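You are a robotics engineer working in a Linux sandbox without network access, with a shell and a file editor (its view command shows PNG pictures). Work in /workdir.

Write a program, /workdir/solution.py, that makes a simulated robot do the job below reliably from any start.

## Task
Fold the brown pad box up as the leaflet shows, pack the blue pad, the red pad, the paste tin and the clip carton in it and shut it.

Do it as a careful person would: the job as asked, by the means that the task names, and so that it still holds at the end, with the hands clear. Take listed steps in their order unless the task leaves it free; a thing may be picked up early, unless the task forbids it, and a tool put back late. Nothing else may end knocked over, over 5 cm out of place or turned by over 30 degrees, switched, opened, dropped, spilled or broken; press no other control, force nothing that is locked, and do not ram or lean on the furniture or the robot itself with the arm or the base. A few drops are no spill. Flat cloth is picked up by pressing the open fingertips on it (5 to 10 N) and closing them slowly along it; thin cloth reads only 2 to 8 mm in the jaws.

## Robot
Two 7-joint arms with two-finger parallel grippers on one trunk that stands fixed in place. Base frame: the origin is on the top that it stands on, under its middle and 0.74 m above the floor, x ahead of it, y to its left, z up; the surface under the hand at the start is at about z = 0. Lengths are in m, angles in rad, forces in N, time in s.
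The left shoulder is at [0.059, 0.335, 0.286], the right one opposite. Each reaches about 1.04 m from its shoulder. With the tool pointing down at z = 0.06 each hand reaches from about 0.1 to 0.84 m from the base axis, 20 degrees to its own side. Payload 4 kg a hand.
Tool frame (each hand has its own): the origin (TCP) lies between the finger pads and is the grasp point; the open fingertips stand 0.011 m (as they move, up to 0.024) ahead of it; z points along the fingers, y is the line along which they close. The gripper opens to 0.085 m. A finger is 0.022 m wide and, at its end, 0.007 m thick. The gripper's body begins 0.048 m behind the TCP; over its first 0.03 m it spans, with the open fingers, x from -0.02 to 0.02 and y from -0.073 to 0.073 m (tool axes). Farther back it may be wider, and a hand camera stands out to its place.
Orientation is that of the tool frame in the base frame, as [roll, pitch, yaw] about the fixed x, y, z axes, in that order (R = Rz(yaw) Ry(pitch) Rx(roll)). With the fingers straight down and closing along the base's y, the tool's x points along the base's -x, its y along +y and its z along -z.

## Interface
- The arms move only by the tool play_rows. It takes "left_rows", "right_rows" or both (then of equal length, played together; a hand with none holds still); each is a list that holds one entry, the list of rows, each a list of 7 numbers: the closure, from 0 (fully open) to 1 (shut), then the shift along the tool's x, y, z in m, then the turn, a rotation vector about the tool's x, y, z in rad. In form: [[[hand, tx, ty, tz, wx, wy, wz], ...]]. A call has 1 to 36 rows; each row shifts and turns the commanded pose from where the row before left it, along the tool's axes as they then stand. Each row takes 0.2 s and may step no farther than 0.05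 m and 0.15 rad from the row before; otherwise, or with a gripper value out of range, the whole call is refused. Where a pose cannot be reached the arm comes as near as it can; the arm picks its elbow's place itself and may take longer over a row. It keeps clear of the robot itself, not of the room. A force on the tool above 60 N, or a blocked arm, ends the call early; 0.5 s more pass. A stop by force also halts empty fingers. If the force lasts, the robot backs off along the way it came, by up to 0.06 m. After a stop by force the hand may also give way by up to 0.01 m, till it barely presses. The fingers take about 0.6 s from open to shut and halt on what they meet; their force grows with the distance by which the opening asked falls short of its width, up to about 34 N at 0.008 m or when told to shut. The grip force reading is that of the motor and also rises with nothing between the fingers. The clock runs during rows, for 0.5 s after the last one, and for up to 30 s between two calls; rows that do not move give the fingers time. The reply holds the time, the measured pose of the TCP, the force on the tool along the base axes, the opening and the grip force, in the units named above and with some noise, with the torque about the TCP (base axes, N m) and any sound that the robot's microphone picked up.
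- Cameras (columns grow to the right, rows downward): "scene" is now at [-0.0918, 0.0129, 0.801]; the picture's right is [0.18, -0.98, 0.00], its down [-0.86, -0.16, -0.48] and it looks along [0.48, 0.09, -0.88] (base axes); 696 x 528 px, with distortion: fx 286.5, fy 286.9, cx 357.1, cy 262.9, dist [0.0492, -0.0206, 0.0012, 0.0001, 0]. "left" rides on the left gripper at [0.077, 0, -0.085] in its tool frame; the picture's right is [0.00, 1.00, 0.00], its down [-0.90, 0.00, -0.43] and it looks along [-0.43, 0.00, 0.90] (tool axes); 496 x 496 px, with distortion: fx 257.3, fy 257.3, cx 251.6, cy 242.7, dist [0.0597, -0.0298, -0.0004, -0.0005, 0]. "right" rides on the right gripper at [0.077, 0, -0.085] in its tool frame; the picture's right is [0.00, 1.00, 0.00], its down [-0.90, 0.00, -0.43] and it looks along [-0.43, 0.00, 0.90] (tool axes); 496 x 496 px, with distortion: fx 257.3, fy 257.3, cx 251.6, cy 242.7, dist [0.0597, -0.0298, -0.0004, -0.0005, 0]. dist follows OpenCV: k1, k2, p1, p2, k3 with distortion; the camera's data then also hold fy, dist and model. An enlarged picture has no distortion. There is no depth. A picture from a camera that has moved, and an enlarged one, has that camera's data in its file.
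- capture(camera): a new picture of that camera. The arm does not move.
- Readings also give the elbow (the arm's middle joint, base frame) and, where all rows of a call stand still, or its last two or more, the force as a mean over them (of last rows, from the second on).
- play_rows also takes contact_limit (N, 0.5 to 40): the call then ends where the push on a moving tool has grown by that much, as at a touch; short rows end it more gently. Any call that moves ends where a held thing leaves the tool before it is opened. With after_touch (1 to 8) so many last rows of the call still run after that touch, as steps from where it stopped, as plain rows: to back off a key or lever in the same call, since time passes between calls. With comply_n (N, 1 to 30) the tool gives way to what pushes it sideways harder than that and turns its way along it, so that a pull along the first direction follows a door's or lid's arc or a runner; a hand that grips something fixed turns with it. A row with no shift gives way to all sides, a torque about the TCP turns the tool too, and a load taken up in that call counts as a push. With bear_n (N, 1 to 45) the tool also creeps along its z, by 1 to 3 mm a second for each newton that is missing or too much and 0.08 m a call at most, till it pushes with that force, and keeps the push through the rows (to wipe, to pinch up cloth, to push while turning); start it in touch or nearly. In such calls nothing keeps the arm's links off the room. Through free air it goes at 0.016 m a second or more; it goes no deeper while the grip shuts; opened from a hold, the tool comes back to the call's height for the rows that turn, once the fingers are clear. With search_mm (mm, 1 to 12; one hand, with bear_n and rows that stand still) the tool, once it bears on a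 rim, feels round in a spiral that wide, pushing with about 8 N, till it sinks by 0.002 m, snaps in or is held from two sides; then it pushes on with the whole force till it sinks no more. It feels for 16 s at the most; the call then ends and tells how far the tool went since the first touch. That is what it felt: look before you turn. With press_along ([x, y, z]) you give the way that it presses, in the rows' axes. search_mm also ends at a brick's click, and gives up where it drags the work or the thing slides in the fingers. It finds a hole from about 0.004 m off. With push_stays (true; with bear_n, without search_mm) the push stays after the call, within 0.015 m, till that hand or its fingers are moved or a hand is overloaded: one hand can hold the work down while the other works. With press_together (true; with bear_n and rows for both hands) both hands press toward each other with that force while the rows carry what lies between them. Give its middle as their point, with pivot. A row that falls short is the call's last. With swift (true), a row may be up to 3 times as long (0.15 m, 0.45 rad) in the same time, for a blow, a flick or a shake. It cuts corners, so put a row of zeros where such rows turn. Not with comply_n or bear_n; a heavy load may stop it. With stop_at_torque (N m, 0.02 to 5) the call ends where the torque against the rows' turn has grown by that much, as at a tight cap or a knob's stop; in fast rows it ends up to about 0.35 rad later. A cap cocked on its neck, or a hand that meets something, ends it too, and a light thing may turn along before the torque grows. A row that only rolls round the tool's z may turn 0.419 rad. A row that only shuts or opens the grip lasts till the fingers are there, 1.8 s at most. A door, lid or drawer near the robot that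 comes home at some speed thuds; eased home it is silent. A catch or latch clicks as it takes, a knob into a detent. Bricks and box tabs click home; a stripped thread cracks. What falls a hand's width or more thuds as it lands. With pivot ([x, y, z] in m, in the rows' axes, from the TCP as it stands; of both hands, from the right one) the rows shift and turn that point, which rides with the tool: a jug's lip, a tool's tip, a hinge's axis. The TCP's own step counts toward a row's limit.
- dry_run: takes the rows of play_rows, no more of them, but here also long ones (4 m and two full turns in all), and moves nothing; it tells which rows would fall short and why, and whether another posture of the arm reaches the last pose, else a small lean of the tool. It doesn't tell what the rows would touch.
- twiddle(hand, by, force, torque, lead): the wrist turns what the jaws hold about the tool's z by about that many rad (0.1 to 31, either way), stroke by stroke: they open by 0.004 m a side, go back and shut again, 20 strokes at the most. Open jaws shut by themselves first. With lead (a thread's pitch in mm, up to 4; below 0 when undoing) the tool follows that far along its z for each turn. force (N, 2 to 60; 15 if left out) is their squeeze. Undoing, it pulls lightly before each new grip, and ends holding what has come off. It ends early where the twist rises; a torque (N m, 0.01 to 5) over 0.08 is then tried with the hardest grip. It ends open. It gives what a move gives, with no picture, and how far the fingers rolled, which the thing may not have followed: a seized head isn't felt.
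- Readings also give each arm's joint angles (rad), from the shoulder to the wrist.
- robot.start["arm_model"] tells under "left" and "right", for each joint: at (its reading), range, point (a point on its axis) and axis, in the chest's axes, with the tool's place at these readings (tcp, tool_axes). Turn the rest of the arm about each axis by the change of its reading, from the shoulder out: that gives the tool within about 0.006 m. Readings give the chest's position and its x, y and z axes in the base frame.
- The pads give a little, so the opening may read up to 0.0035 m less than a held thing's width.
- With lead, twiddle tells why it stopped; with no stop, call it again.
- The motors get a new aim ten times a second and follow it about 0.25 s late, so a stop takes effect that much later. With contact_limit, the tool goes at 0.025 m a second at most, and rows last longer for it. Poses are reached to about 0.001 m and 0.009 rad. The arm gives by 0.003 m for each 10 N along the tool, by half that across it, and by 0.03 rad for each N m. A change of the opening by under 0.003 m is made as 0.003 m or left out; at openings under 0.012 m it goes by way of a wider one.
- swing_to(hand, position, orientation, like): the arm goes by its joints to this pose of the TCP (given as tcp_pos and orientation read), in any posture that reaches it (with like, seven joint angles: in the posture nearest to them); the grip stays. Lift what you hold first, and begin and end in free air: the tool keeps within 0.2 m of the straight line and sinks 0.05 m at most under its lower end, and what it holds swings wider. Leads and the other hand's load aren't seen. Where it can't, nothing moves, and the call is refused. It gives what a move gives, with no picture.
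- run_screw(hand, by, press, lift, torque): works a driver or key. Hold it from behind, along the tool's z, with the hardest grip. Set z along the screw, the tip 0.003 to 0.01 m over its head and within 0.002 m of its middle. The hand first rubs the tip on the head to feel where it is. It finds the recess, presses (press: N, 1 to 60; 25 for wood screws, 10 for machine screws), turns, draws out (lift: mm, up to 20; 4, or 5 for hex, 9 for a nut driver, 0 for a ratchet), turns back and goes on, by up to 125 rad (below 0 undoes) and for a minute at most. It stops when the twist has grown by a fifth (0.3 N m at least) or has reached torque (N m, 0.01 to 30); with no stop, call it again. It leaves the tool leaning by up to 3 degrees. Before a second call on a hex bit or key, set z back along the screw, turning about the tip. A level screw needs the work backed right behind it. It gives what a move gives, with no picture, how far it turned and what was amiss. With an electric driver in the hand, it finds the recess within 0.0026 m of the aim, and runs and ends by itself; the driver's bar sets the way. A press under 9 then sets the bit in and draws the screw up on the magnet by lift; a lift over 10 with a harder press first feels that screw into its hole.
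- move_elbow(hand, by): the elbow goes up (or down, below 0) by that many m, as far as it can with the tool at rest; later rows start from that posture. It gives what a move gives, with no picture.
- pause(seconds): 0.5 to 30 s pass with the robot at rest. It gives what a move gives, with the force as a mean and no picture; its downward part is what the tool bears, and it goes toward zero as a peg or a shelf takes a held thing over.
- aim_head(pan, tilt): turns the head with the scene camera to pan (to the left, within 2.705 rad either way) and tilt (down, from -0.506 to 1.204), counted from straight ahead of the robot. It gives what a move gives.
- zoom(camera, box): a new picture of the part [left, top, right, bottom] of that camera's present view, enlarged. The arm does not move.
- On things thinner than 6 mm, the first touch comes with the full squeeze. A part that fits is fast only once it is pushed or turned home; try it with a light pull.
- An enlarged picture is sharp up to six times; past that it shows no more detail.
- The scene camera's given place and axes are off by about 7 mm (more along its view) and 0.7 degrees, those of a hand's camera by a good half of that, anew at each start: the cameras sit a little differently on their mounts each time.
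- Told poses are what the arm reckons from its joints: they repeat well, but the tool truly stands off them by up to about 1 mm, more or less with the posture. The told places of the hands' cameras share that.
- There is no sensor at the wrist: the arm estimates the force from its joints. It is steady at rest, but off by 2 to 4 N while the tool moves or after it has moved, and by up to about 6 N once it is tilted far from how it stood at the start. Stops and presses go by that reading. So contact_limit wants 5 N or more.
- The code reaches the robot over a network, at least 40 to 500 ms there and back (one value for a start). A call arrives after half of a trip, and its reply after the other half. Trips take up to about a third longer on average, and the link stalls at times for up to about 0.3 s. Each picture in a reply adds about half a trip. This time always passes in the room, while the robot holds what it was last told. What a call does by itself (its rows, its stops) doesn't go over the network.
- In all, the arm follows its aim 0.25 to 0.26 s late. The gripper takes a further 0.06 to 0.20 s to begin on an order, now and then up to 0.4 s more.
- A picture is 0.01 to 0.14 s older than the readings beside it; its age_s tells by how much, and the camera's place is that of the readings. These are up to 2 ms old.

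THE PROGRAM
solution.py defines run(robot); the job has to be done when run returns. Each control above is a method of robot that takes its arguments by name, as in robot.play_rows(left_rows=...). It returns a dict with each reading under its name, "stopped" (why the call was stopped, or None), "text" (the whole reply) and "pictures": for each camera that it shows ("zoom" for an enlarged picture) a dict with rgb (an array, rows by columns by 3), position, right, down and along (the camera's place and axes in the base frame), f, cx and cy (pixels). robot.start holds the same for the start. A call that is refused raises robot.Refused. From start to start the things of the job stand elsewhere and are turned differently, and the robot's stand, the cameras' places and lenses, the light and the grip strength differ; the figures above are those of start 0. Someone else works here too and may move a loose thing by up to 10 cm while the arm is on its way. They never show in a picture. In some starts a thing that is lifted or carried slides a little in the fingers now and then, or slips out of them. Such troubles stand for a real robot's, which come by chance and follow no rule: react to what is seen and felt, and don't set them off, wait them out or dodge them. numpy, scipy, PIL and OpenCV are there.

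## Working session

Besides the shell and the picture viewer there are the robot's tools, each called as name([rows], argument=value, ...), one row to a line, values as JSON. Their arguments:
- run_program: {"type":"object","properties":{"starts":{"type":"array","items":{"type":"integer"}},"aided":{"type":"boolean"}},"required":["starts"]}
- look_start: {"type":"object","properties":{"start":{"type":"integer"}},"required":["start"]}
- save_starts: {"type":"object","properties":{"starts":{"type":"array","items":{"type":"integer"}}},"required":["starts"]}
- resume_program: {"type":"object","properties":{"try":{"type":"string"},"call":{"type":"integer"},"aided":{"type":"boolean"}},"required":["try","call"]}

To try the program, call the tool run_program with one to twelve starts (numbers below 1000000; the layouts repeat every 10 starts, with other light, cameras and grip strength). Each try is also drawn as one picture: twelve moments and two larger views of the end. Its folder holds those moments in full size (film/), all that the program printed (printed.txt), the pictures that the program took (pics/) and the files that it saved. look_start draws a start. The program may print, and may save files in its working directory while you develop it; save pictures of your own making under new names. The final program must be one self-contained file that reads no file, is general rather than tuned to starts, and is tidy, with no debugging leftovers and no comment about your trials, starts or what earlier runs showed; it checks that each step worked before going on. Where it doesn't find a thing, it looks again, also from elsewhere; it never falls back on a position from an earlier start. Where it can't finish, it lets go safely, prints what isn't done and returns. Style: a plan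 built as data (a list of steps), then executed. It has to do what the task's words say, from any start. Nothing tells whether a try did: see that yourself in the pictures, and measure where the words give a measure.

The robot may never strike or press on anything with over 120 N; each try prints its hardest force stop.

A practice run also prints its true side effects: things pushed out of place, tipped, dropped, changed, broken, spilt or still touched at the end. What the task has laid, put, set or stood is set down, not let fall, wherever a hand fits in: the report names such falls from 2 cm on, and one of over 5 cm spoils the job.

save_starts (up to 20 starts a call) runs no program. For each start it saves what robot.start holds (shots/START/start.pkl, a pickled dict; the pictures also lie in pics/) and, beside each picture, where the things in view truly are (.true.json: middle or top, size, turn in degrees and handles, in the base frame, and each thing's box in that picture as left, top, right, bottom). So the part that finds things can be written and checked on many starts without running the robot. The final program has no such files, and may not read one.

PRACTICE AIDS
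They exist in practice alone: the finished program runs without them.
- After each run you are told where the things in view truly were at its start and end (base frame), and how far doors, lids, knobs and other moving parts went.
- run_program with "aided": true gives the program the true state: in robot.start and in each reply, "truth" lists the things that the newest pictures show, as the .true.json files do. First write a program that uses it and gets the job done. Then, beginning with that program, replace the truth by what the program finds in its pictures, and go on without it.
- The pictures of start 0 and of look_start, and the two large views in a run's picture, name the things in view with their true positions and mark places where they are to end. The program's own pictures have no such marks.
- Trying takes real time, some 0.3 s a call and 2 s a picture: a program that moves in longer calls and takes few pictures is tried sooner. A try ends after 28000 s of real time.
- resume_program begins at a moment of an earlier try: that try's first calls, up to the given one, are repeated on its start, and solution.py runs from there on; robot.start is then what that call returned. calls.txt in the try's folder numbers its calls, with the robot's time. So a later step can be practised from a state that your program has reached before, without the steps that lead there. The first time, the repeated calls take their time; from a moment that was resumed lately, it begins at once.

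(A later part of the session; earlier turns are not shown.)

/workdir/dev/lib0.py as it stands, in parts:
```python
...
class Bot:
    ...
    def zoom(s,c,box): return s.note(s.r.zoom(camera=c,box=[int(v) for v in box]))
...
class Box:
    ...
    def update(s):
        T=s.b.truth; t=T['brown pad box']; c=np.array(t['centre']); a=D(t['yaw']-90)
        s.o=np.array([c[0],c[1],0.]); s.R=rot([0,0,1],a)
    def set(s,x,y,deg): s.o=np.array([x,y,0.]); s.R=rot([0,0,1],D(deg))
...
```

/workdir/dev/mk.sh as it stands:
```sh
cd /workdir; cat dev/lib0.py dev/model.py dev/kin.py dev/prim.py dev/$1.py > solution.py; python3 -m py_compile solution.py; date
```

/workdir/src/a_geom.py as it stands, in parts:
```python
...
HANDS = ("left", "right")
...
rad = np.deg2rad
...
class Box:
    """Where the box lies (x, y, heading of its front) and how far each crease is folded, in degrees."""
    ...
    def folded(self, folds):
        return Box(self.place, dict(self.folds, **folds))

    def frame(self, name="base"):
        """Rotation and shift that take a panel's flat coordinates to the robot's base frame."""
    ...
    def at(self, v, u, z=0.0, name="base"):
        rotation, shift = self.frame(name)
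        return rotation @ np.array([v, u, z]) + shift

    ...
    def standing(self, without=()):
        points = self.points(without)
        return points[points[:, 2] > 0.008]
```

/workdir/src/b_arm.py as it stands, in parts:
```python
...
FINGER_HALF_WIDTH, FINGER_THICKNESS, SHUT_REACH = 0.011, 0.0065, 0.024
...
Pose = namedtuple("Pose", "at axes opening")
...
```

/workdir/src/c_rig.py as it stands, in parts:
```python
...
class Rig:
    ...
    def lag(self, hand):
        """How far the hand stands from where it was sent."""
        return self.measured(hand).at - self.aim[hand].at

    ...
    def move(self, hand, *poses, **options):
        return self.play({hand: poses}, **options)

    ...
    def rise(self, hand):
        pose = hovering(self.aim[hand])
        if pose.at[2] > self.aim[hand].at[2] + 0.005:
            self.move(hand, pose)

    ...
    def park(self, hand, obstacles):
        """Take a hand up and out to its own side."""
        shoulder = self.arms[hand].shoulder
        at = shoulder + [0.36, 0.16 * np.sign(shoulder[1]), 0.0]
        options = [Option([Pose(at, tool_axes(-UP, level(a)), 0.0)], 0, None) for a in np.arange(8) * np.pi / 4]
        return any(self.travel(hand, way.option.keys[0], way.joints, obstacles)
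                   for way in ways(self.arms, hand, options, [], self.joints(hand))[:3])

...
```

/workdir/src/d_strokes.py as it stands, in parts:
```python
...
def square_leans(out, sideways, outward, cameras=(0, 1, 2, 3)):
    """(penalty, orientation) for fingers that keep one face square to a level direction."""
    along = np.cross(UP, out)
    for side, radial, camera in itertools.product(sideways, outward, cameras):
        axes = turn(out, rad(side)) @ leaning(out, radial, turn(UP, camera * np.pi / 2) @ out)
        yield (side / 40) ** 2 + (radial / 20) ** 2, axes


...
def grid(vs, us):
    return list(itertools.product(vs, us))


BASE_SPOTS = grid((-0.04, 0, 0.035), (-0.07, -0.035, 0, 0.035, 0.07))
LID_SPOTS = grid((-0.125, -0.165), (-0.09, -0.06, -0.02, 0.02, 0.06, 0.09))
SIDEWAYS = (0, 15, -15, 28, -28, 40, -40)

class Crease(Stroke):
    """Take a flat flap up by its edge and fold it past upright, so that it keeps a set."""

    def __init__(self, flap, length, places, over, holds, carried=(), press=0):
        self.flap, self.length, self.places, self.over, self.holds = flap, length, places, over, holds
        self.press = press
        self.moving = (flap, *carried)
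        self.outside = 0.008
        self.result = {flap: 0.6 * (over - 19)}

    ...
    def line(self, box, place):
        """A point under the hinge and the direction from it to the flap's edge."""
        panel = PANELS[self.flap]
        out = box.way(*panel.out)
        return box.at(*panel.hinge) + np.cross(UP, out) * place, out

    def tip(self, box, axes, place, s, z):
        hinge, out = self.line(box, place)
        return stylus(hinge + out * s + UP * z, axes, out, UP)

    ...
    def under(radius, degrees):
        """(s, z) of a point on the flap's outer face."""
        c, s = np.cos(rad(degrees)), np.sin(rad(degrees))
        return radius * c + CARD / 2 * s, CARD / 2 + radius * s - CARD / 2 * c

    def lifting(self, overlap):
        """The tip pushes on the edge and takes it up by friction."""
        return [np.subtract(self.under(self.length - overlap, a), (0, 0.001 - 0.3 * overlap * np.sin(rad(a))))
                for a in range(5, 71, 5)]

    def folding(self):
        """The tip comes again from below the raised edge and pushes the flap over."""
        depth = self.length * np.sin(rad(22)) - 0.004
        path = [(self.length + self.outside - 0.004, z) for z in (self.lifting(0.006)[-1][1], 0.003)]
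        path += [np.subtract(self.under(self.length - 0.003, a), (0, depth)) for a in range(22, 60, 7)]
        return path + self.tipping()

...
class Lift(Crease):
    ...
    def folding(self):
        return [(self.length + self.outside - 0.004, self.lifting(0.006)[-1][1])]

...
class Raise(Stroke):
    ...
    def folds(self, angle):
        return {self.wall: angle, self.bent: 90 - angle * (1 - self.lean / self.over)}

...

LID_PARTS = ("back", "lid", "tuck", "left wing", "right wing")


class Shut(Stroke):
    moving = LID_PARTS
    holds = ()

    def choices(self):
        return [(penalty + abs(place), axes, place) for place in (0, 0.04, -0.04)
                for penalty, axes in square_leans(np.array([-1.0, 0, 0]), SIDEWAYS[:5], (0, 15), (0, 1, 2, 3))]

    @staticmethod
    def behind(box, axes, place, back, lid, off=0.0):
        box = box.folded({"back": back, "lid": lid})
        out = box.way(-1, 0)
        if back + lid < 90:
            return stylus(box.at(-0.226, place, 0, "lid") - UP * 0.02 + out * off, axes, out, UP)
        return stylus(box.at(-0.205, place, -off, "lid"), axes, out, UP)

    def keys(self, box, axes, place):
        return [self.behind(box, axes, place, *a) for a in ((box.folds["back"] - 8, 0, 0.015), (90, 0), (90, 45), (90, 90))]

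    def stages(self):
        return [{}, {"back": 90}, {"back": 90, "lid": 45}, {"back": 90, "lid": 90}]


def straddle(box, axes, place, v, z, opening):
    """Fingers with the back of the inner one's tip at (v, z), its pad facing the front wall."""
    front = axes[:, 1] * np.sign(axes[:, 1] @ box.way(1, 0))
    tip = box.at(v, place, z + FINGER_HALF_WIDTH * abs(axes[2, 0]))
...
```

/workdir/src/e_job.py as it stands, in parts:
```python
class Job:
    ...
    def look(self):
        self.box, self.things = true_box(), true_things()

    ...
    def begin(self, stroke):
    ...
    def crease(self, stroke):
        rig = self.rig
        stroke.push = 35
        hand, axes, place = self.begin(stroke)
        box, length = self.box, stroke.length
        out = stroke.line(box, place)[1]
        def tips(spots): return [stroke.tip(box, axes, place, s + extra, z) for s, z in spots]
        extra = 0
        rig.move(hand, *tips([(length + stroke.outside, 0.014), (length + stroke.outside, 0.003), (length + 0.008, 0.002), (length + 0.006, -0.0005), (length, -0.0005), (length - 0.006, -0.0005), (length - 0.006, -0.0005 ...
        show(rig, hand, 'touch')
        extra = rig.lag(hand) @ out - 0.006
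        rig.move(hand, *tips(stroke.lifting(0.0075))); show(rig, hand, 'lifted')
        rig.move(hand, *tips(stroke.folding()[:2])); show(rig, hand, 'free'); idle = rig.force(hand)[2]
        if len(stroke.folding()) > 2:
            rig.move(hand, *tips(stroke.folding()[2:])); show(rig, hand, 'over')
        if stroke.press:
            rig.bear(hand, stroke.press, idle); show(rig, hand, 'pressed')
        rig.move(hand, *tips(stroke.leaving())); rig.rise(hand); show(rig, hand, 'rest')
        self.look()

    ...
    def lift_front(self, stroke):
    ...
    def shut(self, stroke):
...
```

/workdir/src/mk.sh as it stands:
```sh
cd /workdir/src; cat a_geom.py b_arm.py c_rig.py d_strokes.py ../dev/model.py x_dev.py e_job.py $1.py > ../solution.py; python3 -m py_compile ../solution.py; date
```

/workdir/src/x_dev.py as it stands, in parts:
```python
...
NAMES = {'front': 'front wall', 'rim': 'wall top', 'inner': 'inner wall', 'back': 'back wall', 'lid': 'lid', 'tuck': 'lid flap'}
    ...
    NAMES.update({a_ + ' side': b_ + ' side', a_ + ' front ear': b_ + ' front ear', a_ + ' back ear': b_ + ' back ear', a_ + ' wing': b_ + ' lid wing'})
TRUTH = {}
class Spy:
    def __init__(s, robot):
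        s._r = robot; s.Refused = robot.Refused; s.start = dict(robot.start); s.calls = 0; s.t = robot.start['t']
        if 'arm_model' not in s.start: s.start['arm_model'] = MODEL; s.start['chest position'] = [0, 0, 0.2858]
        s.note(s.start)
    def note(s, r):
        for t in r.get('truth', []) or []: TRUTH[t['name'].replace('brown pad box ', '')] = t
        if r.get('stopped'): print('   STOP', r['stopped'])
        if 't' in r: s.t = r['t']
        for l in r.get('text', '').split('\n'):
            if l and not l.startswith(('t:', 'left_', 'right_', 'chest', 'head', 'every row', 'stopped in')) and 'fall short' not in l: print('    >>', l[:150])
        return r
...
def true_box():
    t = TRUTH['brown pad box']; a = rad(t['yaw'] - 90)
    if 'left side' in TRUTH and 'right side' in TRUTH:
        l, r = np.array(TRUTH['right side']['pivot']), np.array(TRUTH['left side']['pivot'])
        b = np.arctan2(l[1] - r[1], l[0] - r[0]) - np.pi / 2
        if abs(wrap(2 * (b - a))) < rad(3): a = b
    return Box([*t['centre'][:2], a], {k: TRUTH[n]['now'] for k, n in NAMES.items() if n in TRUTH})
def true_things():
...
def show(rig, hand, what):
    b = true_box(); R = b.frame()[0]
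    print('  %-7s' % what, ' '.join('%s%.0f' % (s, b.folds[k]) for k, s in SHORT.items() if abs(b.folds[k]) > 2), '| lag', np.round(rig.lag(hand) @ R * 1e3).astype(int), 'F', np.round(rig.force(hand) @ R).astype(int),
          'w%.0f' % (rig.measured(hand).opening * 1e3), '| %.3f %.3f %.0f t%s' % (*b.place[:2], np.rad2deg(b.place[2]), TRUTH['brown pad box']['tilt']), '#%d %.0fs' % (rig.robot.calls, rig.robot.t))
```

```bash
cd /workdir/src; python3 - <<'E'
s=open('x_dev.py').read()
s=s.replace("and 'fall short' not in l:", "and 'fall short' not in l and 'joints allow' not in l and l != 'taken' and 'of its own' not in l:")
open('x_dev.py','w').write(s)
E
cat > m4.py <<'E'
def trials(job, stroke, sets):
    rig = job.rig
    stroke.push = 40
    hand, axes, place = job.begin(stroke)
    L = stroke.length
    for press, overlap, step in sets:
        box = true_box().folded({stroke.flap: 0})
        out = stroke.line(box, place)[1]
        def tips(spots): return [stroke.tip(box, axes, place, s, z) for s, z in spots]
        print('press', press, 'overlap', overlap, 'step', step)
        rig.move(hand, *tips([(L + 0.008, 0.012), (L + 0.008, 0.003), (L + 0.007, -press), (L + 0.007, -press)])); show(rig, hand, 'down')
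        rig.move(hand, *tips([(L, -press), (L - overlap, -press), (L - overlap, -press)])); show(rig, hand, 'touch')
        rig.move(hand, *tips([stroke.under(L - overlap, a) for a in np.arange(step, 20.1, step)])); show(rig, hand, 'lifted')
        s, z = stroke.under(L - overlap, 20)
        rig.move(hand, *tips([(L + 0.008, z), (L + 0.008, 0.012)])); show(rig, hand, 'off')
        if true_box().folds[stroke.flap] > 3:
            rig.move(hand, *tips([(L + 0.008, 0.03), (L - 0.02, 0.03), (L - 0.02, -0.002), (L - 0.02, 0.012)])); show(rig, hand, 'flat')
    rig.rise(hand); job.look()
def run(robot):
    robot = Spy(robot); robot.capture(camera='scene'); robot.capture(camera='left'); robot.capture(camera='right')
    job = Job(robot)
    trials(job, Crease('right wing', 0.035, (0, 0.012, -0.012), 160, grid((-0.15, -0.18), (-0.09, -0.06, -0.02, 0.02)), (), 10), [(0.0005, 0.006, 5), (0.002, 0.006, 5), (0.003, 0.008, 5), (0.002, 0.004, 10)])
    trials(job, Crease('tuck', 0.0345, (0, 0.04, -0.04, 0.075, -0.075), 160, grid((-0.17, -0.19), (-0.08, -0.04, 0, 0.04, 0.08)), ()), [(0.002, 0.006, 5), (0.002, 0.009, 5), (0.002, 0.012, 10), (0.003, 0.009, 10)])
E
sh mk.sh m4
```

```text
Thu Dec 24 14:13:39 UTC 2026
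```

resume_program(try="030_start0", call=233, aided=true)

```text
start 0: the program ran to its end; ended at 512 s after 64 calls; force stops 0; side effects: pad box lid is still touched; picture: runs/031_start0/film.png
truly, at the start (base frame, m): brown pad box middle [0.308, -0.007, 0.002], turned 77.0 degrees; blue pad middle [0.428, 0.268, 0.021], turned 95.0 degrees; brown pad box inside top [0.307, -0.006, 0.003], turned 77.0 degrees; red pad middle [0.351, 0.264, 0.021], turned 90.0 degrees; paste tin middle [0.272, 0.261, 0.023], turned 101.0 degrees; clip carton middle [0.197, 0.257, 0.023], turned 97.0 degrees; brown pad box front wall middle [0.392, -0.026, 0.002], turned to -0.0 degrees (shut 90.0, open 0.0); brown pad box wall top middle [0.416, -0.032, 0.002], turned to -0.0 degrees (shut 90.0, open 0.0); brown pad box inner wall middle [0.44, -0.038, 0.002], turned to -0.0 degrees (shut 90.0, open 0.0); brown pad box right front ear middle [0.426, 0.11, 0.002], turned to -0.0 degrees (shut 90.0, open 0.0); brown pad box left front ear middle [0.362, -0.164, 0.002], turned to -0.0 degrees (shut 90.0, open 0.0); brown pad box right side middle [0.341, 0.13, 0.002], turned to 0.0 degrees (shut 90.0, open 0.0); brown pad box back wall middle [0.225, 0.013, 0.002], turned to -0.0 degrees (shut 90.0, open 0.0); brown pad box left side middle [0.276, -0.143, 0.002], turned to 0.0 degrees (shut 90.0, open 0.0); brown pad box right back ear middle [0.258, 0.15, 0.002], turned to 0.0 degrees (shut 90.0, open 0.0); brown pad box left back ear middle [0.193, -0.124, 0.002], turned to 0.0 degrees (shut 90.0, open 0.0)
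truly, at the end (base frame, m): brown pad box middle [0.391, -0.026, 0.002], turned 91.0 degrees; blue pad middle [0.428, 0.268, 0.021], turned 94.0 degrees; red pad middle [0.351, 0.265, 0.021], turned 89.0 degrees; paste tin middle [0.272, 0.261, 0.023], turned 100.0 degrees; clip carton middle [0.197, 0.258, 0.023], turned 96.0 degrees; brown pad box lid middle [0.225, -0.029, 0.001], turned to 0.2 degrees (shut 90.0, open 0.0); brown pad box back wall middle [0.306, -0.028, 0.002], turned to -0.2 degrees (shut 90.0, open 0.0); brown pad box left lid wing middle [0.225, -0.16, 0.003], turned to 6.3 degrees (shut 90.0, open 0.0); brown pad box lid flap middle [0.149, -0.031, 0.002], turned to 0.8 degrees (shut 90.0, open 0.0); brown pad box left back ear middle [0.327, -0.123, 0.023], turned to 76.1 degrees (shut 90.0, open 0.0); brown pad box right lid wing middle [0.22, 0.083, 0.017], turned to 97.4 degrees (shut 90.0, open 0.0); brown pad box right back ear middle [0.323, 0.068, 0.023], turned to 76.8 degrees (shut 90.0, open 0.0); brown pad box right side middle [0.389, 0.093, 0.023], turned to 89.8 degrees (shut 90.0, open 0.0); pad box leaflet middle [-0.165, -0.036, 0.133], turned 91.0 degrees; pad kit board middle [0.312, 0.263, 0.006], turned 92.0 degrees
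truly, parts that move: brown pad box front wall turns from 90 (shut) to 0 (open) degrees: -0 at the start, -0 to 89.5 on the way, 89.4 at the end; brown pad box wall top turns from 90 (shut) to 0 (open) degrees: -0 at the start, -0 to 82.3 on the way, 82.3 at the end; brown pad box inner wall turns from 90 (shut) to 0 (open) degrees: -0 at the start, -0 to 98.5 on the way, 96.6 at the end; brown pad box right front ear turns from 90 (shut) to 0 (open) degrees: -0 at the start, -0 to -0 on the way, -0 at the end; brown pad box left front ear turns from 90 (shut) to 0 (open) degrees: -0 at the start, -0 to -0 on the way, -0 at the end; brown pad box right side turns from 90 (shut) to 0 (open) degrees: 0 at the start, 0 to 89.9 on the way, 89.8 at the end; brown pad box back wall turns from 90 (shut) to 0 (open) degrees: -0 at the start, -0.2 to 0.1 on the way, -0.2 at the end; brown pad box left side turns from 90 (shut) to 0 (open) degrees: 0 at the start, 0 to 90 on the way, 90 at the end
97 rW25 | lag [ 0 -3  0] F [ 1 -6 -4] w0 | 0.389 -0.028 0 t0 #32 460s
  off     R82 I97 lS90 rS90 lbe77 rbe76 lW97 rW8 | lag [0 0 0] F [ 1 -1 -1] w0 | 0.389 -0.028 0 t0 #33 462s
  flat    R82 I97 lS90 rS90 lbe77 rbe76 lW97 rW6 | lag [0 0 0] F [ 0 -1 -1] w0 | 0.389 -0.028 0 t0 #34 463s
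Crease tuck plan 3.5s ['1.4', '1.5', '1.6', '1.6']
   left z[ 0.  0. -1.] x[-1.  0.  0.] 0.075 c0.2 right z[-0.47  0.   -0.88] x[ 0.9  0.  -0.5] (-0.17, -0.04) c0.6
  held    R82 I97 lS90 rS90 lbe77 rbe76 lW97 rW6 | lag [ 0  0 15] F [-3 -4 39] w0 | 0.389 -0.028 0 t0 #47 489s
press 0.002 overlap 0.006 step 5
  down    R82 I97 lS90 rS90 lbe77 rbe76 lW97 rW6 | lag [-1  0  1] F [-1  2  4] w0 | 0.389 -0.028 0 t0 #48 491s
  touch   R82 I97 lS90 rS90 lbe77 rbe76 lW97 rW6 | lag [-7  0  2] F [-10  -1   3] w0 | 0.389 -0.028 0 t0 #49 492s
  lifted  R82 I97 T11 lS90 rS90 lbe77 rbe76 lW97 rW6 | lag [-7  1 -2] F [-10  -1  -4] w0 | 0.389 -0.028 0 t0 #50 494s
  off     R82 I97 lS90 rS90 lbe77 rbe76 lW97 rW6 | lag [ 0  0 -1] F [ 2 -1  0] w0 | 0.389 -0.028 0 t0 #51 495s
press 0.002 overlap 0.009 step 5
  down    R82 I97 lS90 rS90 lbe77 rbe76 lW97 rW6 | lag [0 0 2] F [1 0 4] w0 | 0.389 -0.028 0 t0 #52 496s
  touch   R82 I97 lS90 rS90 lbe77 rbe76 lW97 rW6 | lag [-9  0  2] F [-14  -1   2] w0 | 0.389 -0.028 0 t0 #53 498s
  lifted  R82 I97 T13 lS90 rS90 lbe77 rbe76 lW97 rW6 | lag [-9  0 -2] F [-13  -3  -5] w0 | 0.390 -0.028 0 t0 #54 499s
  off     R82 I97 lS90 rS90 lbe77 rbe76 lW97 rW6 | lag [0 0 0] F [ 1 -1  1] w0 | 0.390 -0.028 0 t0 #55 500s
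press 0.002 overlap 0.012 step 10
  down    R82 I97 lS90 rS90 lbe77 rbe76 lW97 rW6 | lag [0 0 1] F [-3  0  5] w0 | 0.390 -0.028 0 t0 #56 502s
  touch   R82 I97 lS90 rS90 lbe77 rbe76 lW97 rW6 | lag [-11   0   2] F [-18  -2   3] w0 | 0.391 -0.026 0 t0 #57 503s
  lifted  R82 I97 T11 lS90 rS90 lbe77 rbe76 lW97 rW6 | lag [-10   0  -1] F [-17  -2  -3] w0 | 0.391 -0.026 0 t0 #58 504s
  off     R82 I97 lS90 rS90 lbe77 rbe76 lW97 rW6 | lag [0 0 0] F [ 2 -1 -3] w0 | 0.391 -0.026 0 t0 #59 505s
press 0.003 overlap 0.009 step 10
  down    R82 I97 lS90 rS90 lbe77 rbe76 lW97 rW6 | lag [-1  0  2] F [-1  0  5] w0 | 0.391 -0.026 0 t0 #60 507s
  touch   R82 I97 lS90 rS90 lbe77 rbe76 lW97 rW6 | lag [-8 -1  2] F [-13   0   5] w0 | 0.391 -0.026 0 t0 #61 508s
  lifted  R82 I97 T12 lS90 rS90 lbe77 rbe76 lW97 rW6 | lag [-8  0 -2] F [-11  -1  -4] w0 | 0.391 -0.026 0 t0 #62 509s
  off     R82 I97 lS90 rS90 lbe77 rbe76 lW97 rW6 | lag [0 0 0] F [-1 -1  0] w0 | 0.391 -0.026 0 t0 #63 510s
```

```bash
cd /workdir; head -26 runs/031_start0/printed.txt | sed 's/R82 I97 lS90 rS90 lbe77 rbe76 lW97//'
```

```text
Crease right wing plan 1.7s ['0.6', '0.6', '0.7', '0.7']
   left z[-0.26  0.   -0.97] x[ 0. -1.  0.] 0 c0.4 right z[ 0.18 -0.18 -0.97] x[0.7 0.7 0. ] (-0.18, 0.02) c0.2
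  held     | lag [ 0  1 15] F [-3 -8 39] w0 | 0.389 -0.029 0 t0 #15 436s
press 0.0005 overlap 0.006 step 5
  down     | lag [0 0 0] F [-1 -1 -1] w0 | 0.389 -0.029 0 t0 #16 438s
  touch    rW4 | lag [ 0 -6  2] F [ -1 -11   0] w0 | 0.389 -0.029 0 t0 #17 440s
  lifted   | lag [1 0 0] F [ 1 -1  0] w0 | 0.389 -0.029 0 t0 #18 441s
  off      | lag [0 0 0] F [ 1  0 -1] w0 | 0.389 -0.029 0 t0 #19 442s
press 0.002 overlap 0.006 step 5
  down     | lag [0 0 1] F [ 0 -1  2] w0 | 0.389 -0.029 0 t0 #20 444s
  touch    | lag [ 0 -6  2] F [  0 -11   1] w0 | 0.389 -0.029 0 t0 #21 445s
  lifted   rW20 | lag [ 0 -5  1] F [  0 -10  -2] w0 | 0.389 -0.029 0 t0 #22 447s
  off      rW5 | lag [0 0 0] F [ 0 -1  0] w0 | 0.389 -0.029 0 t0 #23 448s
  flat     rW4 | lag [0 0 0] F [ 0 -1  0] w0 | 0.389 -0.029 0 t0 #24 449s
press 0.003 overlap 0.008 step 5
  down     rW4 | lag [ 0 -1  2] F [2 0 2] w0 | 0.389 -0.029 0 t0 #25 451s
  touch    rW4 | lag [ 0 -8  2] F [ -2 -13   0] w0 | 0.389 -0.029 0 t0 #26 452s
  lifted   rW24 | lag [ 0 -6  2] F [  0 -11  -3] w0 | 0.389 -0.028 0 t0 #27 454s
  off      rW7 | lag [0 0 0] F [ 0  1 -1] w0 | 0.389 -0.028 0 t0 #28 455s
  flat     rW6 | lag [0 0 0] F [ 2 -2 -2] w0 | 0.389 -0.028 0 t0 #29 456s
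press 0.002 overlap 0.004 step 10
  down     rW6 | lag [0 0 1] F [ 0  0 -2] w0 | 0.389 -0.028 0 t0 #30 458s
  touch    rW7 | lag [ 0 -4  1] F [ 1 -8  0] w0 | 0.389 -0.028 0 t0 #31 459s
  lifted   rW25 | lag [ 0 -3  0] F [ 1 -6 -4] w0 | 0.389 -0.028 0 t0 #32 460s
  off      rW8 | lag [0 0 0] F [ 1 -1 -1] w0 | 0.389 -0.028 0 t0 #33 462s
  flat     rW6 | lag [0 0 0] F [ 0 -1 -1] w0 | 0.389 -0.028 0 t0 #34 463s
```

```bash
cd /workdir/src; python3 - <<'E'
s=open('d_strokes.py').read()
s=s.replace('''LID_SPOTS = grid((-0.125, -0.165), (-0.09, -0.06, -0.02, 0.02, 0.06, 0.09))''','''LID_SPOTS = grid((-0.145, -0.18), (-0.09, -0.06, -0.02, 0.02, 0.06, 0.09))
TUCK_SPOTS = grid((-0.16, -0.175), (-0.08, -0.04, 0, 0.04, 0.08))''')
s=s.replace('''LID_PARTS = ("back", "lid", "tuck", "left wing", "right wing")
''','''LID_PARTS = ("back", "lid", "tuck", "left wing", "right wing")


class RaiseBack(Stroke):
    """Pinch a wing and draw the lid and the back wall up by it."""

    moving, holds, over = LID_PARTS, BASE_SPOTS, 92

    def choices(self):
        return [((lean + 38) ** 2 / 400, axes, side) for side in (1, -1) for lean in (-45, -35, -25)
                for _, axes in square_leans(np.array([0, 1.0, 0]), (lean,), (0,), (1, 3))]

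    def twist(self, place, spots):
        return ((spots[:, 1] - 0.05 * place) / 0.12) ** 2 + (spots[:, 0] + 0.064) * 8

    def folds(self, angle):
        return {"back": angle, "lid": -0.16 * angle, "left wing": 92, "right wing": 92}

    def pinching(self, box, axes, place, angle, opening=0.0):
        start, now = (box.folded(self.folds(a)) for a in (0, angle))
        axes = now.frame("lid")[0] @ start.frame("lid")[0].T @ axes
        return Pose(now.at(-0.175, place * 0.1145, 0.019, "lid") - axes[:, 2] * SHUT_REACH, axes, opening)

    def keys(self, box, axes, place):
        return [self.pinching(box, axes, place, 0, 0.045)] + [self.pinching(box, axes, place, a) for a in (self.over / 2, self.over)]

    def stages(self):
        return [self.folds(a) for a in (0, self.over / 2, self.over)]
''')
open('d_strokes.py','w').write(s)
s=open('e_job.py').read()
s=s.replace("(length + 0.008, 0.002), (length + 0.006, -0.0005), (length, -0.0005), (length - 0.006, -0.0005), (length - 0.006, -0.0005)]","(length + 0.007, -0.003), (length, -0.003), (length - 0.008, -0.003), (length - 0.008, -0.003)]")
s=s.replace("extra = rig.lag(hand) @ out - 0.006","extra = rig.lag(hand) @ out - 0.008")
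s=s.replace("stroke.lifting(0.0075)","stroke.lifting(0.008)")
s=s.replace("""        stroke.push = 35
        hand, axes, place = self.begin(stroke)
        box, length""","""        stroke.push = 40
        hand, axes, place = self.begin(stroke)
        box, length""")
open('e_job.py','w').write(s)
E
cat > m2.py <<'E'
def run(robot):
    robot = Spy(robot); robot.capture(camera='scene'); robot.capture(camera='left'); robot.capture(camera='right')
    job = Job(robot)
    job.crease(Crease('right wing', 0.035, (0, 0.012, -0.012), 160, LID_SPOTS, (), 10))
    job.crease(Crease('tuck', 0.0345, (0, 0.04, -0.04, 0.075, -0.075), 160, TUCK_SPOTS, (), 18))
    job.lift_front(RaiseBack())
    job.shut(Shut())
    for h in HANDS: job.rig.park(h, job.box.standing())
    robot.zoom(camera='scene', box=[310,170,460,320])
E
sh mk.sh m2
```

```text
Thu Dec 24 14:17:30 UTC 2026
```

resume_program(try="030_start0", call=233, aided=true)

```text
start 0: the program crashed; ended at 543 s after 73 calls; force stops 1, the hardest at 62 N; side effects: none; picture: runs/032_start0/film.png
truly, at the start (base frame, m): brown pad box middle [0.308, -0.007, 0.002], turned 77.0 degrees; blue pad middle [0.428, 0.268, 0.021], turned 95.0 degrees; brown pad box inside top [0.307, -0.006, 0.003], turned 77.0 degrees; red pad middle [0.351, 0.264, 0.021], turned 90.0 degrees; paste tin middle [0.272, 0.261, 0.023], turned 101.0 degrees; clip carton middle [0.197, 0.257, 0.023], turned 97.0 degrees; brown pad box front wall middle [0.392, -0.026, 0.002], turned to -0.0 degrees (shut 90.0, open 0.0); brown pad box wall top middle [0.416, -0.032, 0.002], turned to -0.0 degrees (shut 90.0, open 0.0); brown pad box inner wall middle [0.44, -0.038, 0.002], turned to -0.0 degrees (shut 90.0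, open 0.0); brown pad box right front ear middle [0.426, 0.11, 0.002], turned to -0.0 degrees (shut 90.0, open 0.0); brown pad box left front ear middle [0.362, -0.164, 0.002], turned to -0.0 degrees (shut 90.0, open 0.0); brown pad box right side middle [0.341, 0.13, 0.002], turned to 0.0 degrees (shut 90.0, open 0.0); brown pad box back wall middle [0.225, 0.013, 0.002], turned to -0.0 degrees (shut 90.0, open 0.0); brown pad box left side middle [0.276, -0.143, 0.002], turned to 0.0 degrees (shut 90.0, open 0.0); brown pad box right back ear middle [0.258, 0.15, 0.002], turned to 0.0 degrees (shut 90.0, open 0.0); brown pad box left back ear middle [0.193, -0.124, 0.002], turned to 0.0 degrees (shut 90.0, open 0.0)
truly, at the end (base frame, m): brown pad box middle [0.412, -0.027, 0.002], turned 91.0 degrees; blue pad middle [0.428, 0.268, 0.021], turned 94.0 degrees; brown pad box inside top [0.411, -0.027, 0.003], turned 91.0 degrees; red pad middle [0.351, 0.265, 0.021], turned 89.0 degrees; paste tin middle [0.272, 0.261, 0.023], turned 100.0 degrees; clip carton middle [0.197, 0.258, 0.023], turned 96.0 degrees; beige shorts middle [0.222, -0.629, 0.036], its own corners (two of the hem, then the upper outer ends) [[0.272, -0.641, 0.001], [0.266, -0.524, 0.001], [0.156, -0.511, 0.004], [0.134, -0.66, 0.002]], the middle of its top edge [0.202, -0.553, 0.001], 17% lying open; pad kit board middle [0.312, 0.263, 0.006], turned 92.0 degrees; brown pad box left side middle [0.414, -0.146, 0.023], turned to 89.8 degrees (shut 90.0, open 0.0); brown pad box left lid wing middle [0.262, -0.144, 0.047], turned to 89.0 degrees (shut 90.0, open 0.0)
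truly, parts that move: brown pad box front wall turns from 90 (shut) to 0 (open) degrees: -0 at the start, -0 to -0 on the way, -0 at the end; brown pad box wall top turns from 90 (shut) to 0 (open) degrees: -0 at the start, -0 to 95.4 on the way, 95.2 at the end; brown pad box inner wall turns from 90 (shut) to 0 (open) degrees: -0 at the start, -0 to 96.7 on the way, 83.8 at the end; brown pad box right front ear turns from 90 (shut) to 0 (open) degrees: -0 at the start, -0 to -0 on the way, -0 at the end; brown pad box left front ear turns from 90 (shut) to 0 (open) degrees: -0 at the start, -0 to -0 on the way, -0 at the end; brown pad box right side turns from 90 (shut) to 0 (open) degrees: 0 at the start, 0 to 89.9 on the way, 89.8 at the end; brown pad box back wall turns from 90 (shut) to 0 (open) degrees: -0 at the start, -3 to 12.7 on the way, 0 at the end; brown pad box left side turns from 90 (shut) to 0 (open) degrees: 0 at the start, 0 to 89.8 on the way, 89.8 at the end
c1.4
   STOP stopped in row 2 (right hand): the force on the tool passed its limit at 62 N (the readings are from after the stop); the commanded pose is now the measured one
    >> stops so far: 1, the hardest at 62 N
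    >> stops so far: 1, the hardest at 62 N
    >> stops so far: 1, the hardest at 62 N
    >> stops so far: 1, the hardest at 62 N
  held    R95 I84 lS90 lbe77 rbe76 lW97 rW97 | lag [ 4  1 17] F [-6 -5 43] w0 | 0.407 -0.029 3 t6 #61 521s
    >> stops so far: 1, the hardest at 62 N
  round   R95 I84 B-3 lS90 lbe77 rbe76 lW97 rW97 | lag [-1  0  0] F [0 1 1] w46 | 0.407 -0.029 3 t5 #62 522s
    >> stops so far: 1, the hardest at 62 N
  pinched R95 I84 lS90 lbe77 rbe76 lW97 rW90 | lag [0 0 0] F [-3 -1  0] w3 | 0.413 -0.025 1 t3 #63 525s
    >> stops so far: 1, the hardest at 62 N
  F23     R95 I84 B8 L9 lS90 lbe77 rbe76 lW97 rW89 | lag [-3 -1  0] F [-4  2  1] w3 | 0.413 -0.025 1 t3 #64 526s
    >> stops so far: 1, the hardest at 62 N
  F46     R95 I84 B13 L26 lS90 lbe77 rbe76 lW97 rW88 | lag [-6 -1  0] F [-8 -1  2] w3 | 0.414 -0.025 1 t3 #65 528s
    >> stops so far: 1, the hardest at 62 N
  F69     R95 I84 B13 L51 lS90 lbe77 rbe76 lW97 rW88 | lag [-4 -1  0] F [-5 -1  1] w3 | 0.414 -0.025 1 t3 #66 529s
    >> stops so far: 1, the hardest at 62 N
  F92     R95 I84 B13 L74 lS90 lbe77 rbe77 lW97 rW88 | lag [-3  0  0] F [-6  2  0] w3 | 0.415 -0.025 1 t4 #67 530s
    >> stops so far: 1, the hardest at 62 N
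  back    R95 I84 B6 L48 lS90 lbe77 rbe76 lW97 rW89 | lag [ 2 -2  1] F [ 2 -4 -2] w3 | 0.415 -0.025 1 t3 #68 532s
    >> stops so far: 1, the hardest at 62 N
  open    R95 I84 L31 lS90 lbe77 rbe76 lW97 rW89 | lag [ 0 -1  1] F [-2 -1  0] w41 | 0.415 -0.025 1 t0 #69 533s
    >> stops so far: 1, the hardest at 62 N
  rest    R95 I84 L31 lS90 lbe77 rbe76 lW97 rW89 | lag [ 0 -1  1] F [ 0 -1 -1] w41 | 0.415 -0.025 1 t0 #70 534s
    >> stops so far: 1, the hardest at 62 N
    >> stops so far: 1, the hardest at 62 N
    >> stops so far: 1, the hardest at 62 N
Traceback (most recent call last):
  File "solution.py", line 1117, in run
    job.shut(Shut())
    ~~~~~~~~^^^^^^^^
  File "solution.py", line 1093, in shut
    way = self.solo('left', options, [])
  File "solution.py", line 1072, in solo
    raise Failed('solo')
<run_path>.Failed: solo
```

```bash
cd /workdir; head -28 runs/032_start0/printed.txt | sed 's/R82 I97 lS90 rS90 lbe77 rbe76 lW97//' | cut -c1-200; grep -n "" runs/032_start0/calls.txt | sed -n '268,300p' | cut -d: -f2 | tr '\n' ';'
```

```text
Crease right wing plan 1.9s ['0.6', '0.6', '0.7', '0.7']
   left z[-0.26  0.   -0.97] x[ 0. -1.  0.] 0 c0.4 right z[ 0.18 -0.18 -0.97] x[0.7 0.7 0. ] (-0.18, 0.02) c0.2
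  held    R82 I97 lS90 lbe77 rbe76 lW97 | lag [-1  0 16] F [-4 -8 38] w0 | 0.389 -0.029 1 t0 #15 437s
  touch   R82 I97 lS90 lbe77 rbe76 lW97 | lag [ 0 -6  2] F [  2 -11   0] w0 | 0.389 -0.029 1 t0 #16 439s
  lifted  R82 I97 lS90 lbe77 rbe76 lW97 rW65 | lag [ 0 -4  3] F [ 1 -7  4] w0 | 0.389 -0.028 1 t0 #17 443s
  free    R82 I97 lS90 lbe77 rbe76 lW97 rW30 | lag [ 1 -1  1] F [0 1 1] w0 | 0.389 -0.028 1 t0 #18 444s
  over    R82 I97 lS90 lbe77 rbe76 lW97 rW155 | lag [1 0 1] F [ 0 -3  3] w0 | 0.389 -0.028 1 t0 #19 448s
  pressed R82 I97 lS90 lbe77 rbe76 lW97 rW172 | lag [1 0 4] F [1 2 8] w0 | 0.389 -0.028 1 t0 #24 452s
  rest    R82 I97 lS90 lbe77 rbe76 lW97 rW97 | lag [ 0  0 -1] F [ 1 -2 -1] w0 | 0.389 -0.028 1 t0 #26 456s
Crease tuck plan 1.9s ['1.0', '1.1', '1.1', '1.2']
   left z[ 0.  0. -1.] x[-1.  0.  0.] 0.04 c0.4 right z[-0.47  0.   -0.88] x[ 0.9  0.  -0.5] (-0.16, -0.04) c0.6
  held    R82 I97 lS90 lbe77 rbe76 lW97 rW97 | lag [ 1  0 15] F [-2 -5 39] w0 | 0.389 -0.028 1 t0 #38 481s
  touch   R82 I97 lS90 lbe77 rbe76 lW97 rW97 | lag [-9 -2  2] F [-15   0   8] w0 | 0.389 -0.028 1 t0 #39 483s
  lifted  R82 I97 lS90 lbe77 rbe76 lW97 rW97 | lag [ 0 -1  0] F [-1  0 -1] w0 | 0.390 -0.028 0 t0 #40 486s
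  free    R82 I97 lS90 lbe77 rbe76 lW97 rW97 | lag [ 0 -1  0] F [ 0 -1  0] w0 | 0.390 -0.028 0 t0 #41 488s
  over    R82 I97 lS90 lbe77 rbe76 lW97 rW97 | lag [ 0 -1  0] F [0 1 0] w0 | 0.390 -0.028 0 t0 #42 491s
  pressed R82 I97 lS90 lbe77 rbe76 lW97 rW97 | lag [0 0 6] F [-2  4 16] w0 | 0.390 -0.028 0 t0 #46 496s
  rest    R82 I97 lS90 lbe77 rbe76 lW97 rW97 | lag [0 0 0] F [ 0 -2 -1] w0 | 0.390 -0.028 0 t0 #48 499s
RaiseBack back plan 2.9s ['2.8', '2.8', '4.8', '4.8']
   left z[ 0.71  0.   -0.71] x[-0.7  0.  -0.7] -1 c0.5 right z[-0.45  0.45 -0.77] x[ 0.7  0.7 -0. ] (0.035, -0.035) c1.4
   STOP stopped in row 2 (right hand): the force on the tool passed its limit at 62 N (the readings are from after the stop); the commanded pose is now the measured one
    >> stops so far: 1, the hardest at 62 N
    >> stops so far: 1, the hardest at 62 N
    >> stops so far: 1, the hardest at 62 N
    >> stops so far: 1, the hardest at 62 N
  held    R95 I84 lS90 lbe77 rbe76 lW97 rW97 | lag [ 4  1 17] F [-6 -5 43] w0 | 0.407 -0.029 3 t6 #61 521s
    >> stops so far: 1, the hardest at 62 N
  round   R95 I84 B-3 lS90 lbe77 rbe76 lW97 rW97 | lag [-1  0  0] F [0 1 1] w46 | 0.407 -0.029 3 t5 #62 522s
268 476.7 s dry_run;269 478.1 s play_rows;270 479.4 s play_rows;271 480.6 s play_rows;272 482.9 s play_rows;273 486.4 s play_rows;274 487.7 s play_rows;275 491.4 s play_rows;276 492.3 s play_rows;277 493.4 s play_rows;278 494.5 s play_rows;279 495.7 s play_rows;280 497.6 s play_rows;281 498.7 s play_rows;282 501.9 s play_rows;283 505.9 s swing_to;284 508.7 s swing_to;285 511.7 s swing_to;286 513.0 s play_rows;287 513.2 s dry_run;288 513.5 s dry_run;289 515.0 s play_rows;290 516.3 s play_rows;291 517.6 s play_rows;292 518.7 s play_rows;293 519.9 s play_rows;294 521.0 s play_rows;295 522.3 s play_rows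;296 524.9 s play_rows;297 526.2 s play_rows;298 527.7 s play_rows;299 529.0 s play_rows;300 530.3 s play_rows;
```

```bash
cd /workdir/src; python3 - <<'E'
s=open('x_dev.py').read()
s=s.replace("'stopped in'))", "'stopped in', 'stops so far'))")
s=s.replace("return Box([*t['centre'][:2], a], {k: TRUTH[n]['now'] for k, n in NAMES.items() if n in TRUTH})","return Box([*t['centre'][:2], a], dict(KNOWN, **{k: TRUTH[n]['now'] for k, n in NAMES.items() if n in TRUTH}))")
s=s.replace("TRUTH = {}\n","TRUTH = {}\nKNOWN = {}\nMUTE = set()\nTRAY = {'front': 89, 'rim': 82, 'inner': 97, 'left side': 90, 'right side': 90, 'left front ear': 90, 'right front ear': 90, 'left back ear': 77, 'right back ear': 77}\n")
s=s.replace("if abs(b.folds[k]) > 2)","if abs(b.folds[k]) > 1 and k not in MUTE)")
open('x_dev.py','w').write(s)
E
cat > m4.py <<'E'
def trials(job, stroke, sets):
    rig = job.rig
    stroke.push = 45
    hand, axes, place = job.begin(stroke)
    L = stroke.length
    for press, overlap, step in sets:
        box = true_box().folded({stroke.flap: 0})
        out = stroke.line(box, place)[1]
        def tips(spots): return [stroke.tip(box, axes, place, s, z) for s, z in spots]
        print('press', press, 'overlap', overlap, 'step', step)
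        rig.move(hand, *tips([(L + 0.008, 0.012), (L + 0.008, 0.003), (L + 0.007, -press), (L + 0.007, -press)])); show(rig, hand, 'down')
        rig.move(hand, *tips([(L, -press), (L - overlap, -press), (L - overlap, -press)])); show(rig, hand, 'touch')
        for a in np.arange(step, 50, step):
            s, z = stroke.under(L, a)
            c, n = np.cos(rad(a)), np.sin(rad(a))
            T = 5 + a / 6
            N = overlap * 1400
            rig.move(hand, *tips([(s - (N * c + T * n) / 1400, z + (T * c - N * n) / 2600)])); show(rig, hand, 'a%d' % a)
            if true_box().folds[stroke.flap] < a / 3: break
        rig.move(hand, *tips([(L + 0.008, z), (L + 0.008, 0.012)])); show(rig, hand, 'off')
        if true_box().folds[stroke.flap] > 8: break
    rig.rise(hand); job.look()
def run(robot):
    KNOWN.update(TRAY); MUTE.update(TRAY); MUTE.update(['left wing', 'right wing'])
    robot = Spy(robot); robot.capture(camera='scene'); robot.capture(camera='left'); robot.capture(camera='right')
    job = Job(robot)
    trials(job, Crease('tuck', 0.0345, (0, 0.04, -0.04, 0.075, -0.075), 160, TUCK_SPOTS, ()), [(0.002, 0.008, 7), (0.002, 0.011, 7), (0.002, 0.014, 7), (0.002, 0.018, 7)])
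E
sh mk.sh m4; sed -n '255,262p' ../runs/032_start0/calls.txt
```

```text
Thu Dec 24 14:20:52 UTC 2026
255 450.5 s play_rows
256 451.4 s play_rows
257 452.4 s play_rows
258 454.3 s play_rows
259 456.2 s play_rows
260 459.3 s play_rows
261 462.6 s swing_to
262 465.2 s swing_to
```

resume_program(try="032_start0", call=259, aided=true)

```text
start 0: the program ran to its end; ended at 495 s after 26 calls; force stops 0; side effects: pad box lid is still touched; picture: runs/033_start0/film.png
truly, at the start (base frame, m): brown pad box middle [0.308, -0.007, 0.002], turned 77.0 degrees; blue pad middle [0.428, 0.268, 0.021], turned 95.0 degrees; brown pad box inside top [0.307, -0.006, 0.003], turned 77.0 degrees; red pad middle [0.351, 0.264, 0.021], turned 90.0 degrees; paste tin middle [0.272, 0.261, 0.023], turned 101.0 degrees; clip carton middle [0.197, 0.257, 0.023], turned 97.0 degrees; brown pad box front wall middle [0.392, -0.026, 0.002], turned to -0.0 degrees (shut 90.0, open 0.0); brown pad box wall top middle [0.416, -0.032, 0.002], turned to -0.0 degrees (shut 90.0, open 0.0); brown pad box inner wall middle [0.44, -0.038, 0.002], turned to -0.0 degrees (shut 90.0, open 0.0); brown pad box right front ear middle [0.426, 0.11, 0.002], turned to -0.0 degrees (shut 90.0, open 0.0); brown pad box left front ear middle [0.362, -0.164, 0.002], turned to -0.0 degrees (shut 90.0, open 0.0); brown pad box right side middle [0.341, 0.13, 0.002], turned to 0.0 degrees (shut 90.0, open 0.0); brown pad box back wall middle [0.225, 0.013, 0.002], turned to -0.0 degrees (shut 90.0, open 0.0); brown pad box left side middle [0.276, -0.143, 0.002], turned to 0.0 degrees (shut 90.0, open 0.0); brown pad box right back ear middle [0.258, 0.15, 0.002], turned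 to 0.0 degrees (shut 90.0, open 0.0); brown pad box left back ear middle [0.193, -0.124, 0.002], turned to 0.0 degrees (shut 90.0, open 0.0)
truly, at the end (base frame, m): brown pad box middle [0.39, -0.028, 0.002], turned 91.0 degrees; blue pad middle [0.428, 0.268, 0.021], turned 94.0 degrees; brown pad box inside top [0.388, -0.028, 0.003], turned 91.0 degrees; red pad middle [0.351, 0.265, 0.021], turned 89.0 degrees; paste tin middle [0.272, 0.261, 0.023], turned 100.0 degrees; clip carton middle [0.197, 0.258, 0.023], turned 96.0 degrees; brown pad box lid middle [0.224, -0.03, 0.001], turned to 0.2 degrees (shut 90.0, open 0.0); brown pad box left lid wing middle [0.222, -0.142, 0.017], turned to 97.4 degrees (shut 90.0, open 0.0); brown pad box back wall middle [0.304, -0.029, 0.001], turned to -0.2 degrees (shut 90.0, open 0.0); brown pad box left back ear middle [0.324, -0.124, 0.023], turned to 76.1 degrees (shut 90.0, open 0.0); brown pad box lid flap middle [0.149, -0.031, 0.009], turned to 25.3 degrees (shut 90.0, open 0.0); brown pad box right lid wing middle [0.22, 0.083, 0.017], turned to 97.4 degrees (shut 90.0, open 0.0); brown pad box right back ear middle [0.323, 0.066, 0.023], turned to 76.8 degrees (shut 90.0, open 0.0); brown pad box left side middle [0.391, -0.147, 0.023], turned to 89.9 degrees (shut 90.0, open 0.0); brown pad box right side middle [0.389, 0.091, 0.023], turned to 89.8 degrees (shut 90.0, open 0.0); pad box leaflet middle [-0.165, -0.036, 0.133], turned 91.0 degrees
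truly, parts that move: brown pad box front wall turns from 90 (shut) to 0 (open) degrees: -0 at the start, -0 to -0 on the way, -0 at the end; brown pad box wall top turns from 90 (shut) to 0 (open) degrees: -0 at the start, -0 to 82.3 on the way, 82.3 at the end; brown pad box inner wall turns from 90 (shut) to 0 (open) degrees: -0 at the start, -0 to 96.7 on the way, 96.6 at the end; brown pad box right front ear turns from 90 (shut) to 0 (open) degrees: -0 at the start, -0 to -0 on the way, -0 at the end; brown pad box left front ear turns from 90 (shut) to 0 (open) degrees: -0 at the start, -0 to -0 on the way, -0 at the end; brown pad box right side turns from 90 (shut) to 0 (open) degrees: 0 at the start, 0 to 89.8 on the way, 89.8 at the end; brown pad box back wall turns from 90 (shut) to 0 (open) degrees: -0 at the start, -0.2 to -0 on the way, -0.2 at the end; brown pad box left side turns from 90 (shut) to 0 (open) degrees: 0 at the start, 0 to 89.9 on the way, 89.9 at the end
Crease tuck plan 2.9s ['1.1', '1.1', '1.2', '1.5']
   left z[ 0.  0. -1.] x[-1.  0.  0.] 0.04 c0.5 right z[-0.47  0.   -0.88] x[ 0.9  0.  -0.5] (-0.16, -0.04) c0.6
  held     | lag [ 1  0 16] F [-1 -4 41] w0 | 0.389 -0.028 0 t0 #15 482s
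press 0.002 overlap 0.008 step 7
  down     | lag [-1 -1  1] F [-1  1  6] w0 | 0.389 -0.028 0 t0 #16 484s
  touch    | lag [-8 -1  1] F [-15   0   3] w0 | 0.389 -0.028 0 t0 #17 486s
  a7      T8 | lag [-8 -1 -2] F [-14  -1  -2] w0 | 0.389 -0.028 1 t0 #18 487s
  a14     T13 | lag [-9  0 -3] F [-14  -2  -2] w0 | 0.390 -0.028 1 t0 #19 488s
  a21     T21 | lag [-9 -1 -2] F [-15  -2  -3] w0 | 0.390 -0.028 1 t0 #20 489s
  a28     T30 | lag [-9  0  0] F [-15  -2  -1] w0 | 0.390 -0.028 1 t0 #21 490s
  a35     T38 | lag [-9  0  1] F [-15   0   4] w0 | 0.390 -0.028 1 t0 #22 490s
  a42     T47 | lag [-8  0  2] F [-14   1   6] w0 | 0.390 -0.028 1 t0 #23 491s
  a49     T58 | lag [-7 -1  3] F [-11   0   9] w0 | 0.390 -0.028 1 t0 #24 492s
  off     T25 | lag [ 0 -1  0] F [0 1 1] w0 | 0.390 -0.028 1 t0 #25 493s
```

```bash
cd /workdir/src; python3 - <<'E'
s=open('d_strokes.py').read()
a=s.index('    def lifting(self, overlap):'); b=s.index('    def folding(self):\n        """The tip comes')
s=s[:a]+'''    def lifting(self, push):
        """The tip pushes along the flap on its edge and takes it up by friction; the arm gives like a spring."""
        path = []
        for a in range(6, 61, 6):
            c, s = np.cos(rad(a)), np.sin(rad(a))
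            force = push * np.interp(a, (35, 60), (1, 0.6)) * (np.array([-c, -s]) + 0.45 * np.array([-s, c]))
            path.append(self.under(self.length, a) + force / STIFFNESS)
        return path

'''+s[b:]
s=s.replace("self.lifting(0.006)[-1][1]","self.lifting(15)[-1][1]").replace("self.lifting(0.006)[-1]","self.lifting(15)[-1]")
s=s.replace("SIDEWAYS = (0,","STIFFNESS = np.array([1500.0, 2600.0])  # of the arm at the fingertip, level and upright, N/m\nSIDEWAYS = (0,")
s=s.replace("carried=(), press=0):","carried=(), press=0, edge=13):").replace("        self.press = press\n","        self.press, self.edge = press, edge\n")
open('d_strokes.py','w').write(s)
s=open('e_job.py').read()
s=s.replace("(length - 0.008, -0.003), (length - 0.008, -0.003)]","(length - stroke.edge / 1500, -0.003), (length - stroke.edge / 1500, -0.003)]")
s=s.replace("extra = rig.lag(hand) @ out - 0.008","extra = rig.lag(hand) @ out - stroke.edge / 1500")
s=s.replace("stroke.lifting(0.008)","stroke.lifting(stroke.edge)")
open('e_job.py','w').write(s)
E
cat > m2.py <<'E'
def run(robot):
    KNOWN.update(TRAY); MUTE.update(TRAY); MUTE.remove('left back ear'); MUTE.remove('right back ear')
    robot = Spy(robot); robot.capture(camera='scene'); robot.capture(camera='left'); robot.capture(camera='right')
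    job = Job(robot)
    job.crease(Crease('tuck', 0.0345, (0, 0.04, -0.04, 0.075, -0.075), 160, TUCK_SPOTS, (), 18, 17))
    job.lift_front(RaiseBack())
    job.shut(Shut())
    for h in HANDS: job.rig.park(h, job.box.standing())
    robot.zoom(camera='scene', box=[310,170,460,320])
E
sh mk.sh m2
```

```text
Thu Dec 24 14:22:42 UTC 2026
```

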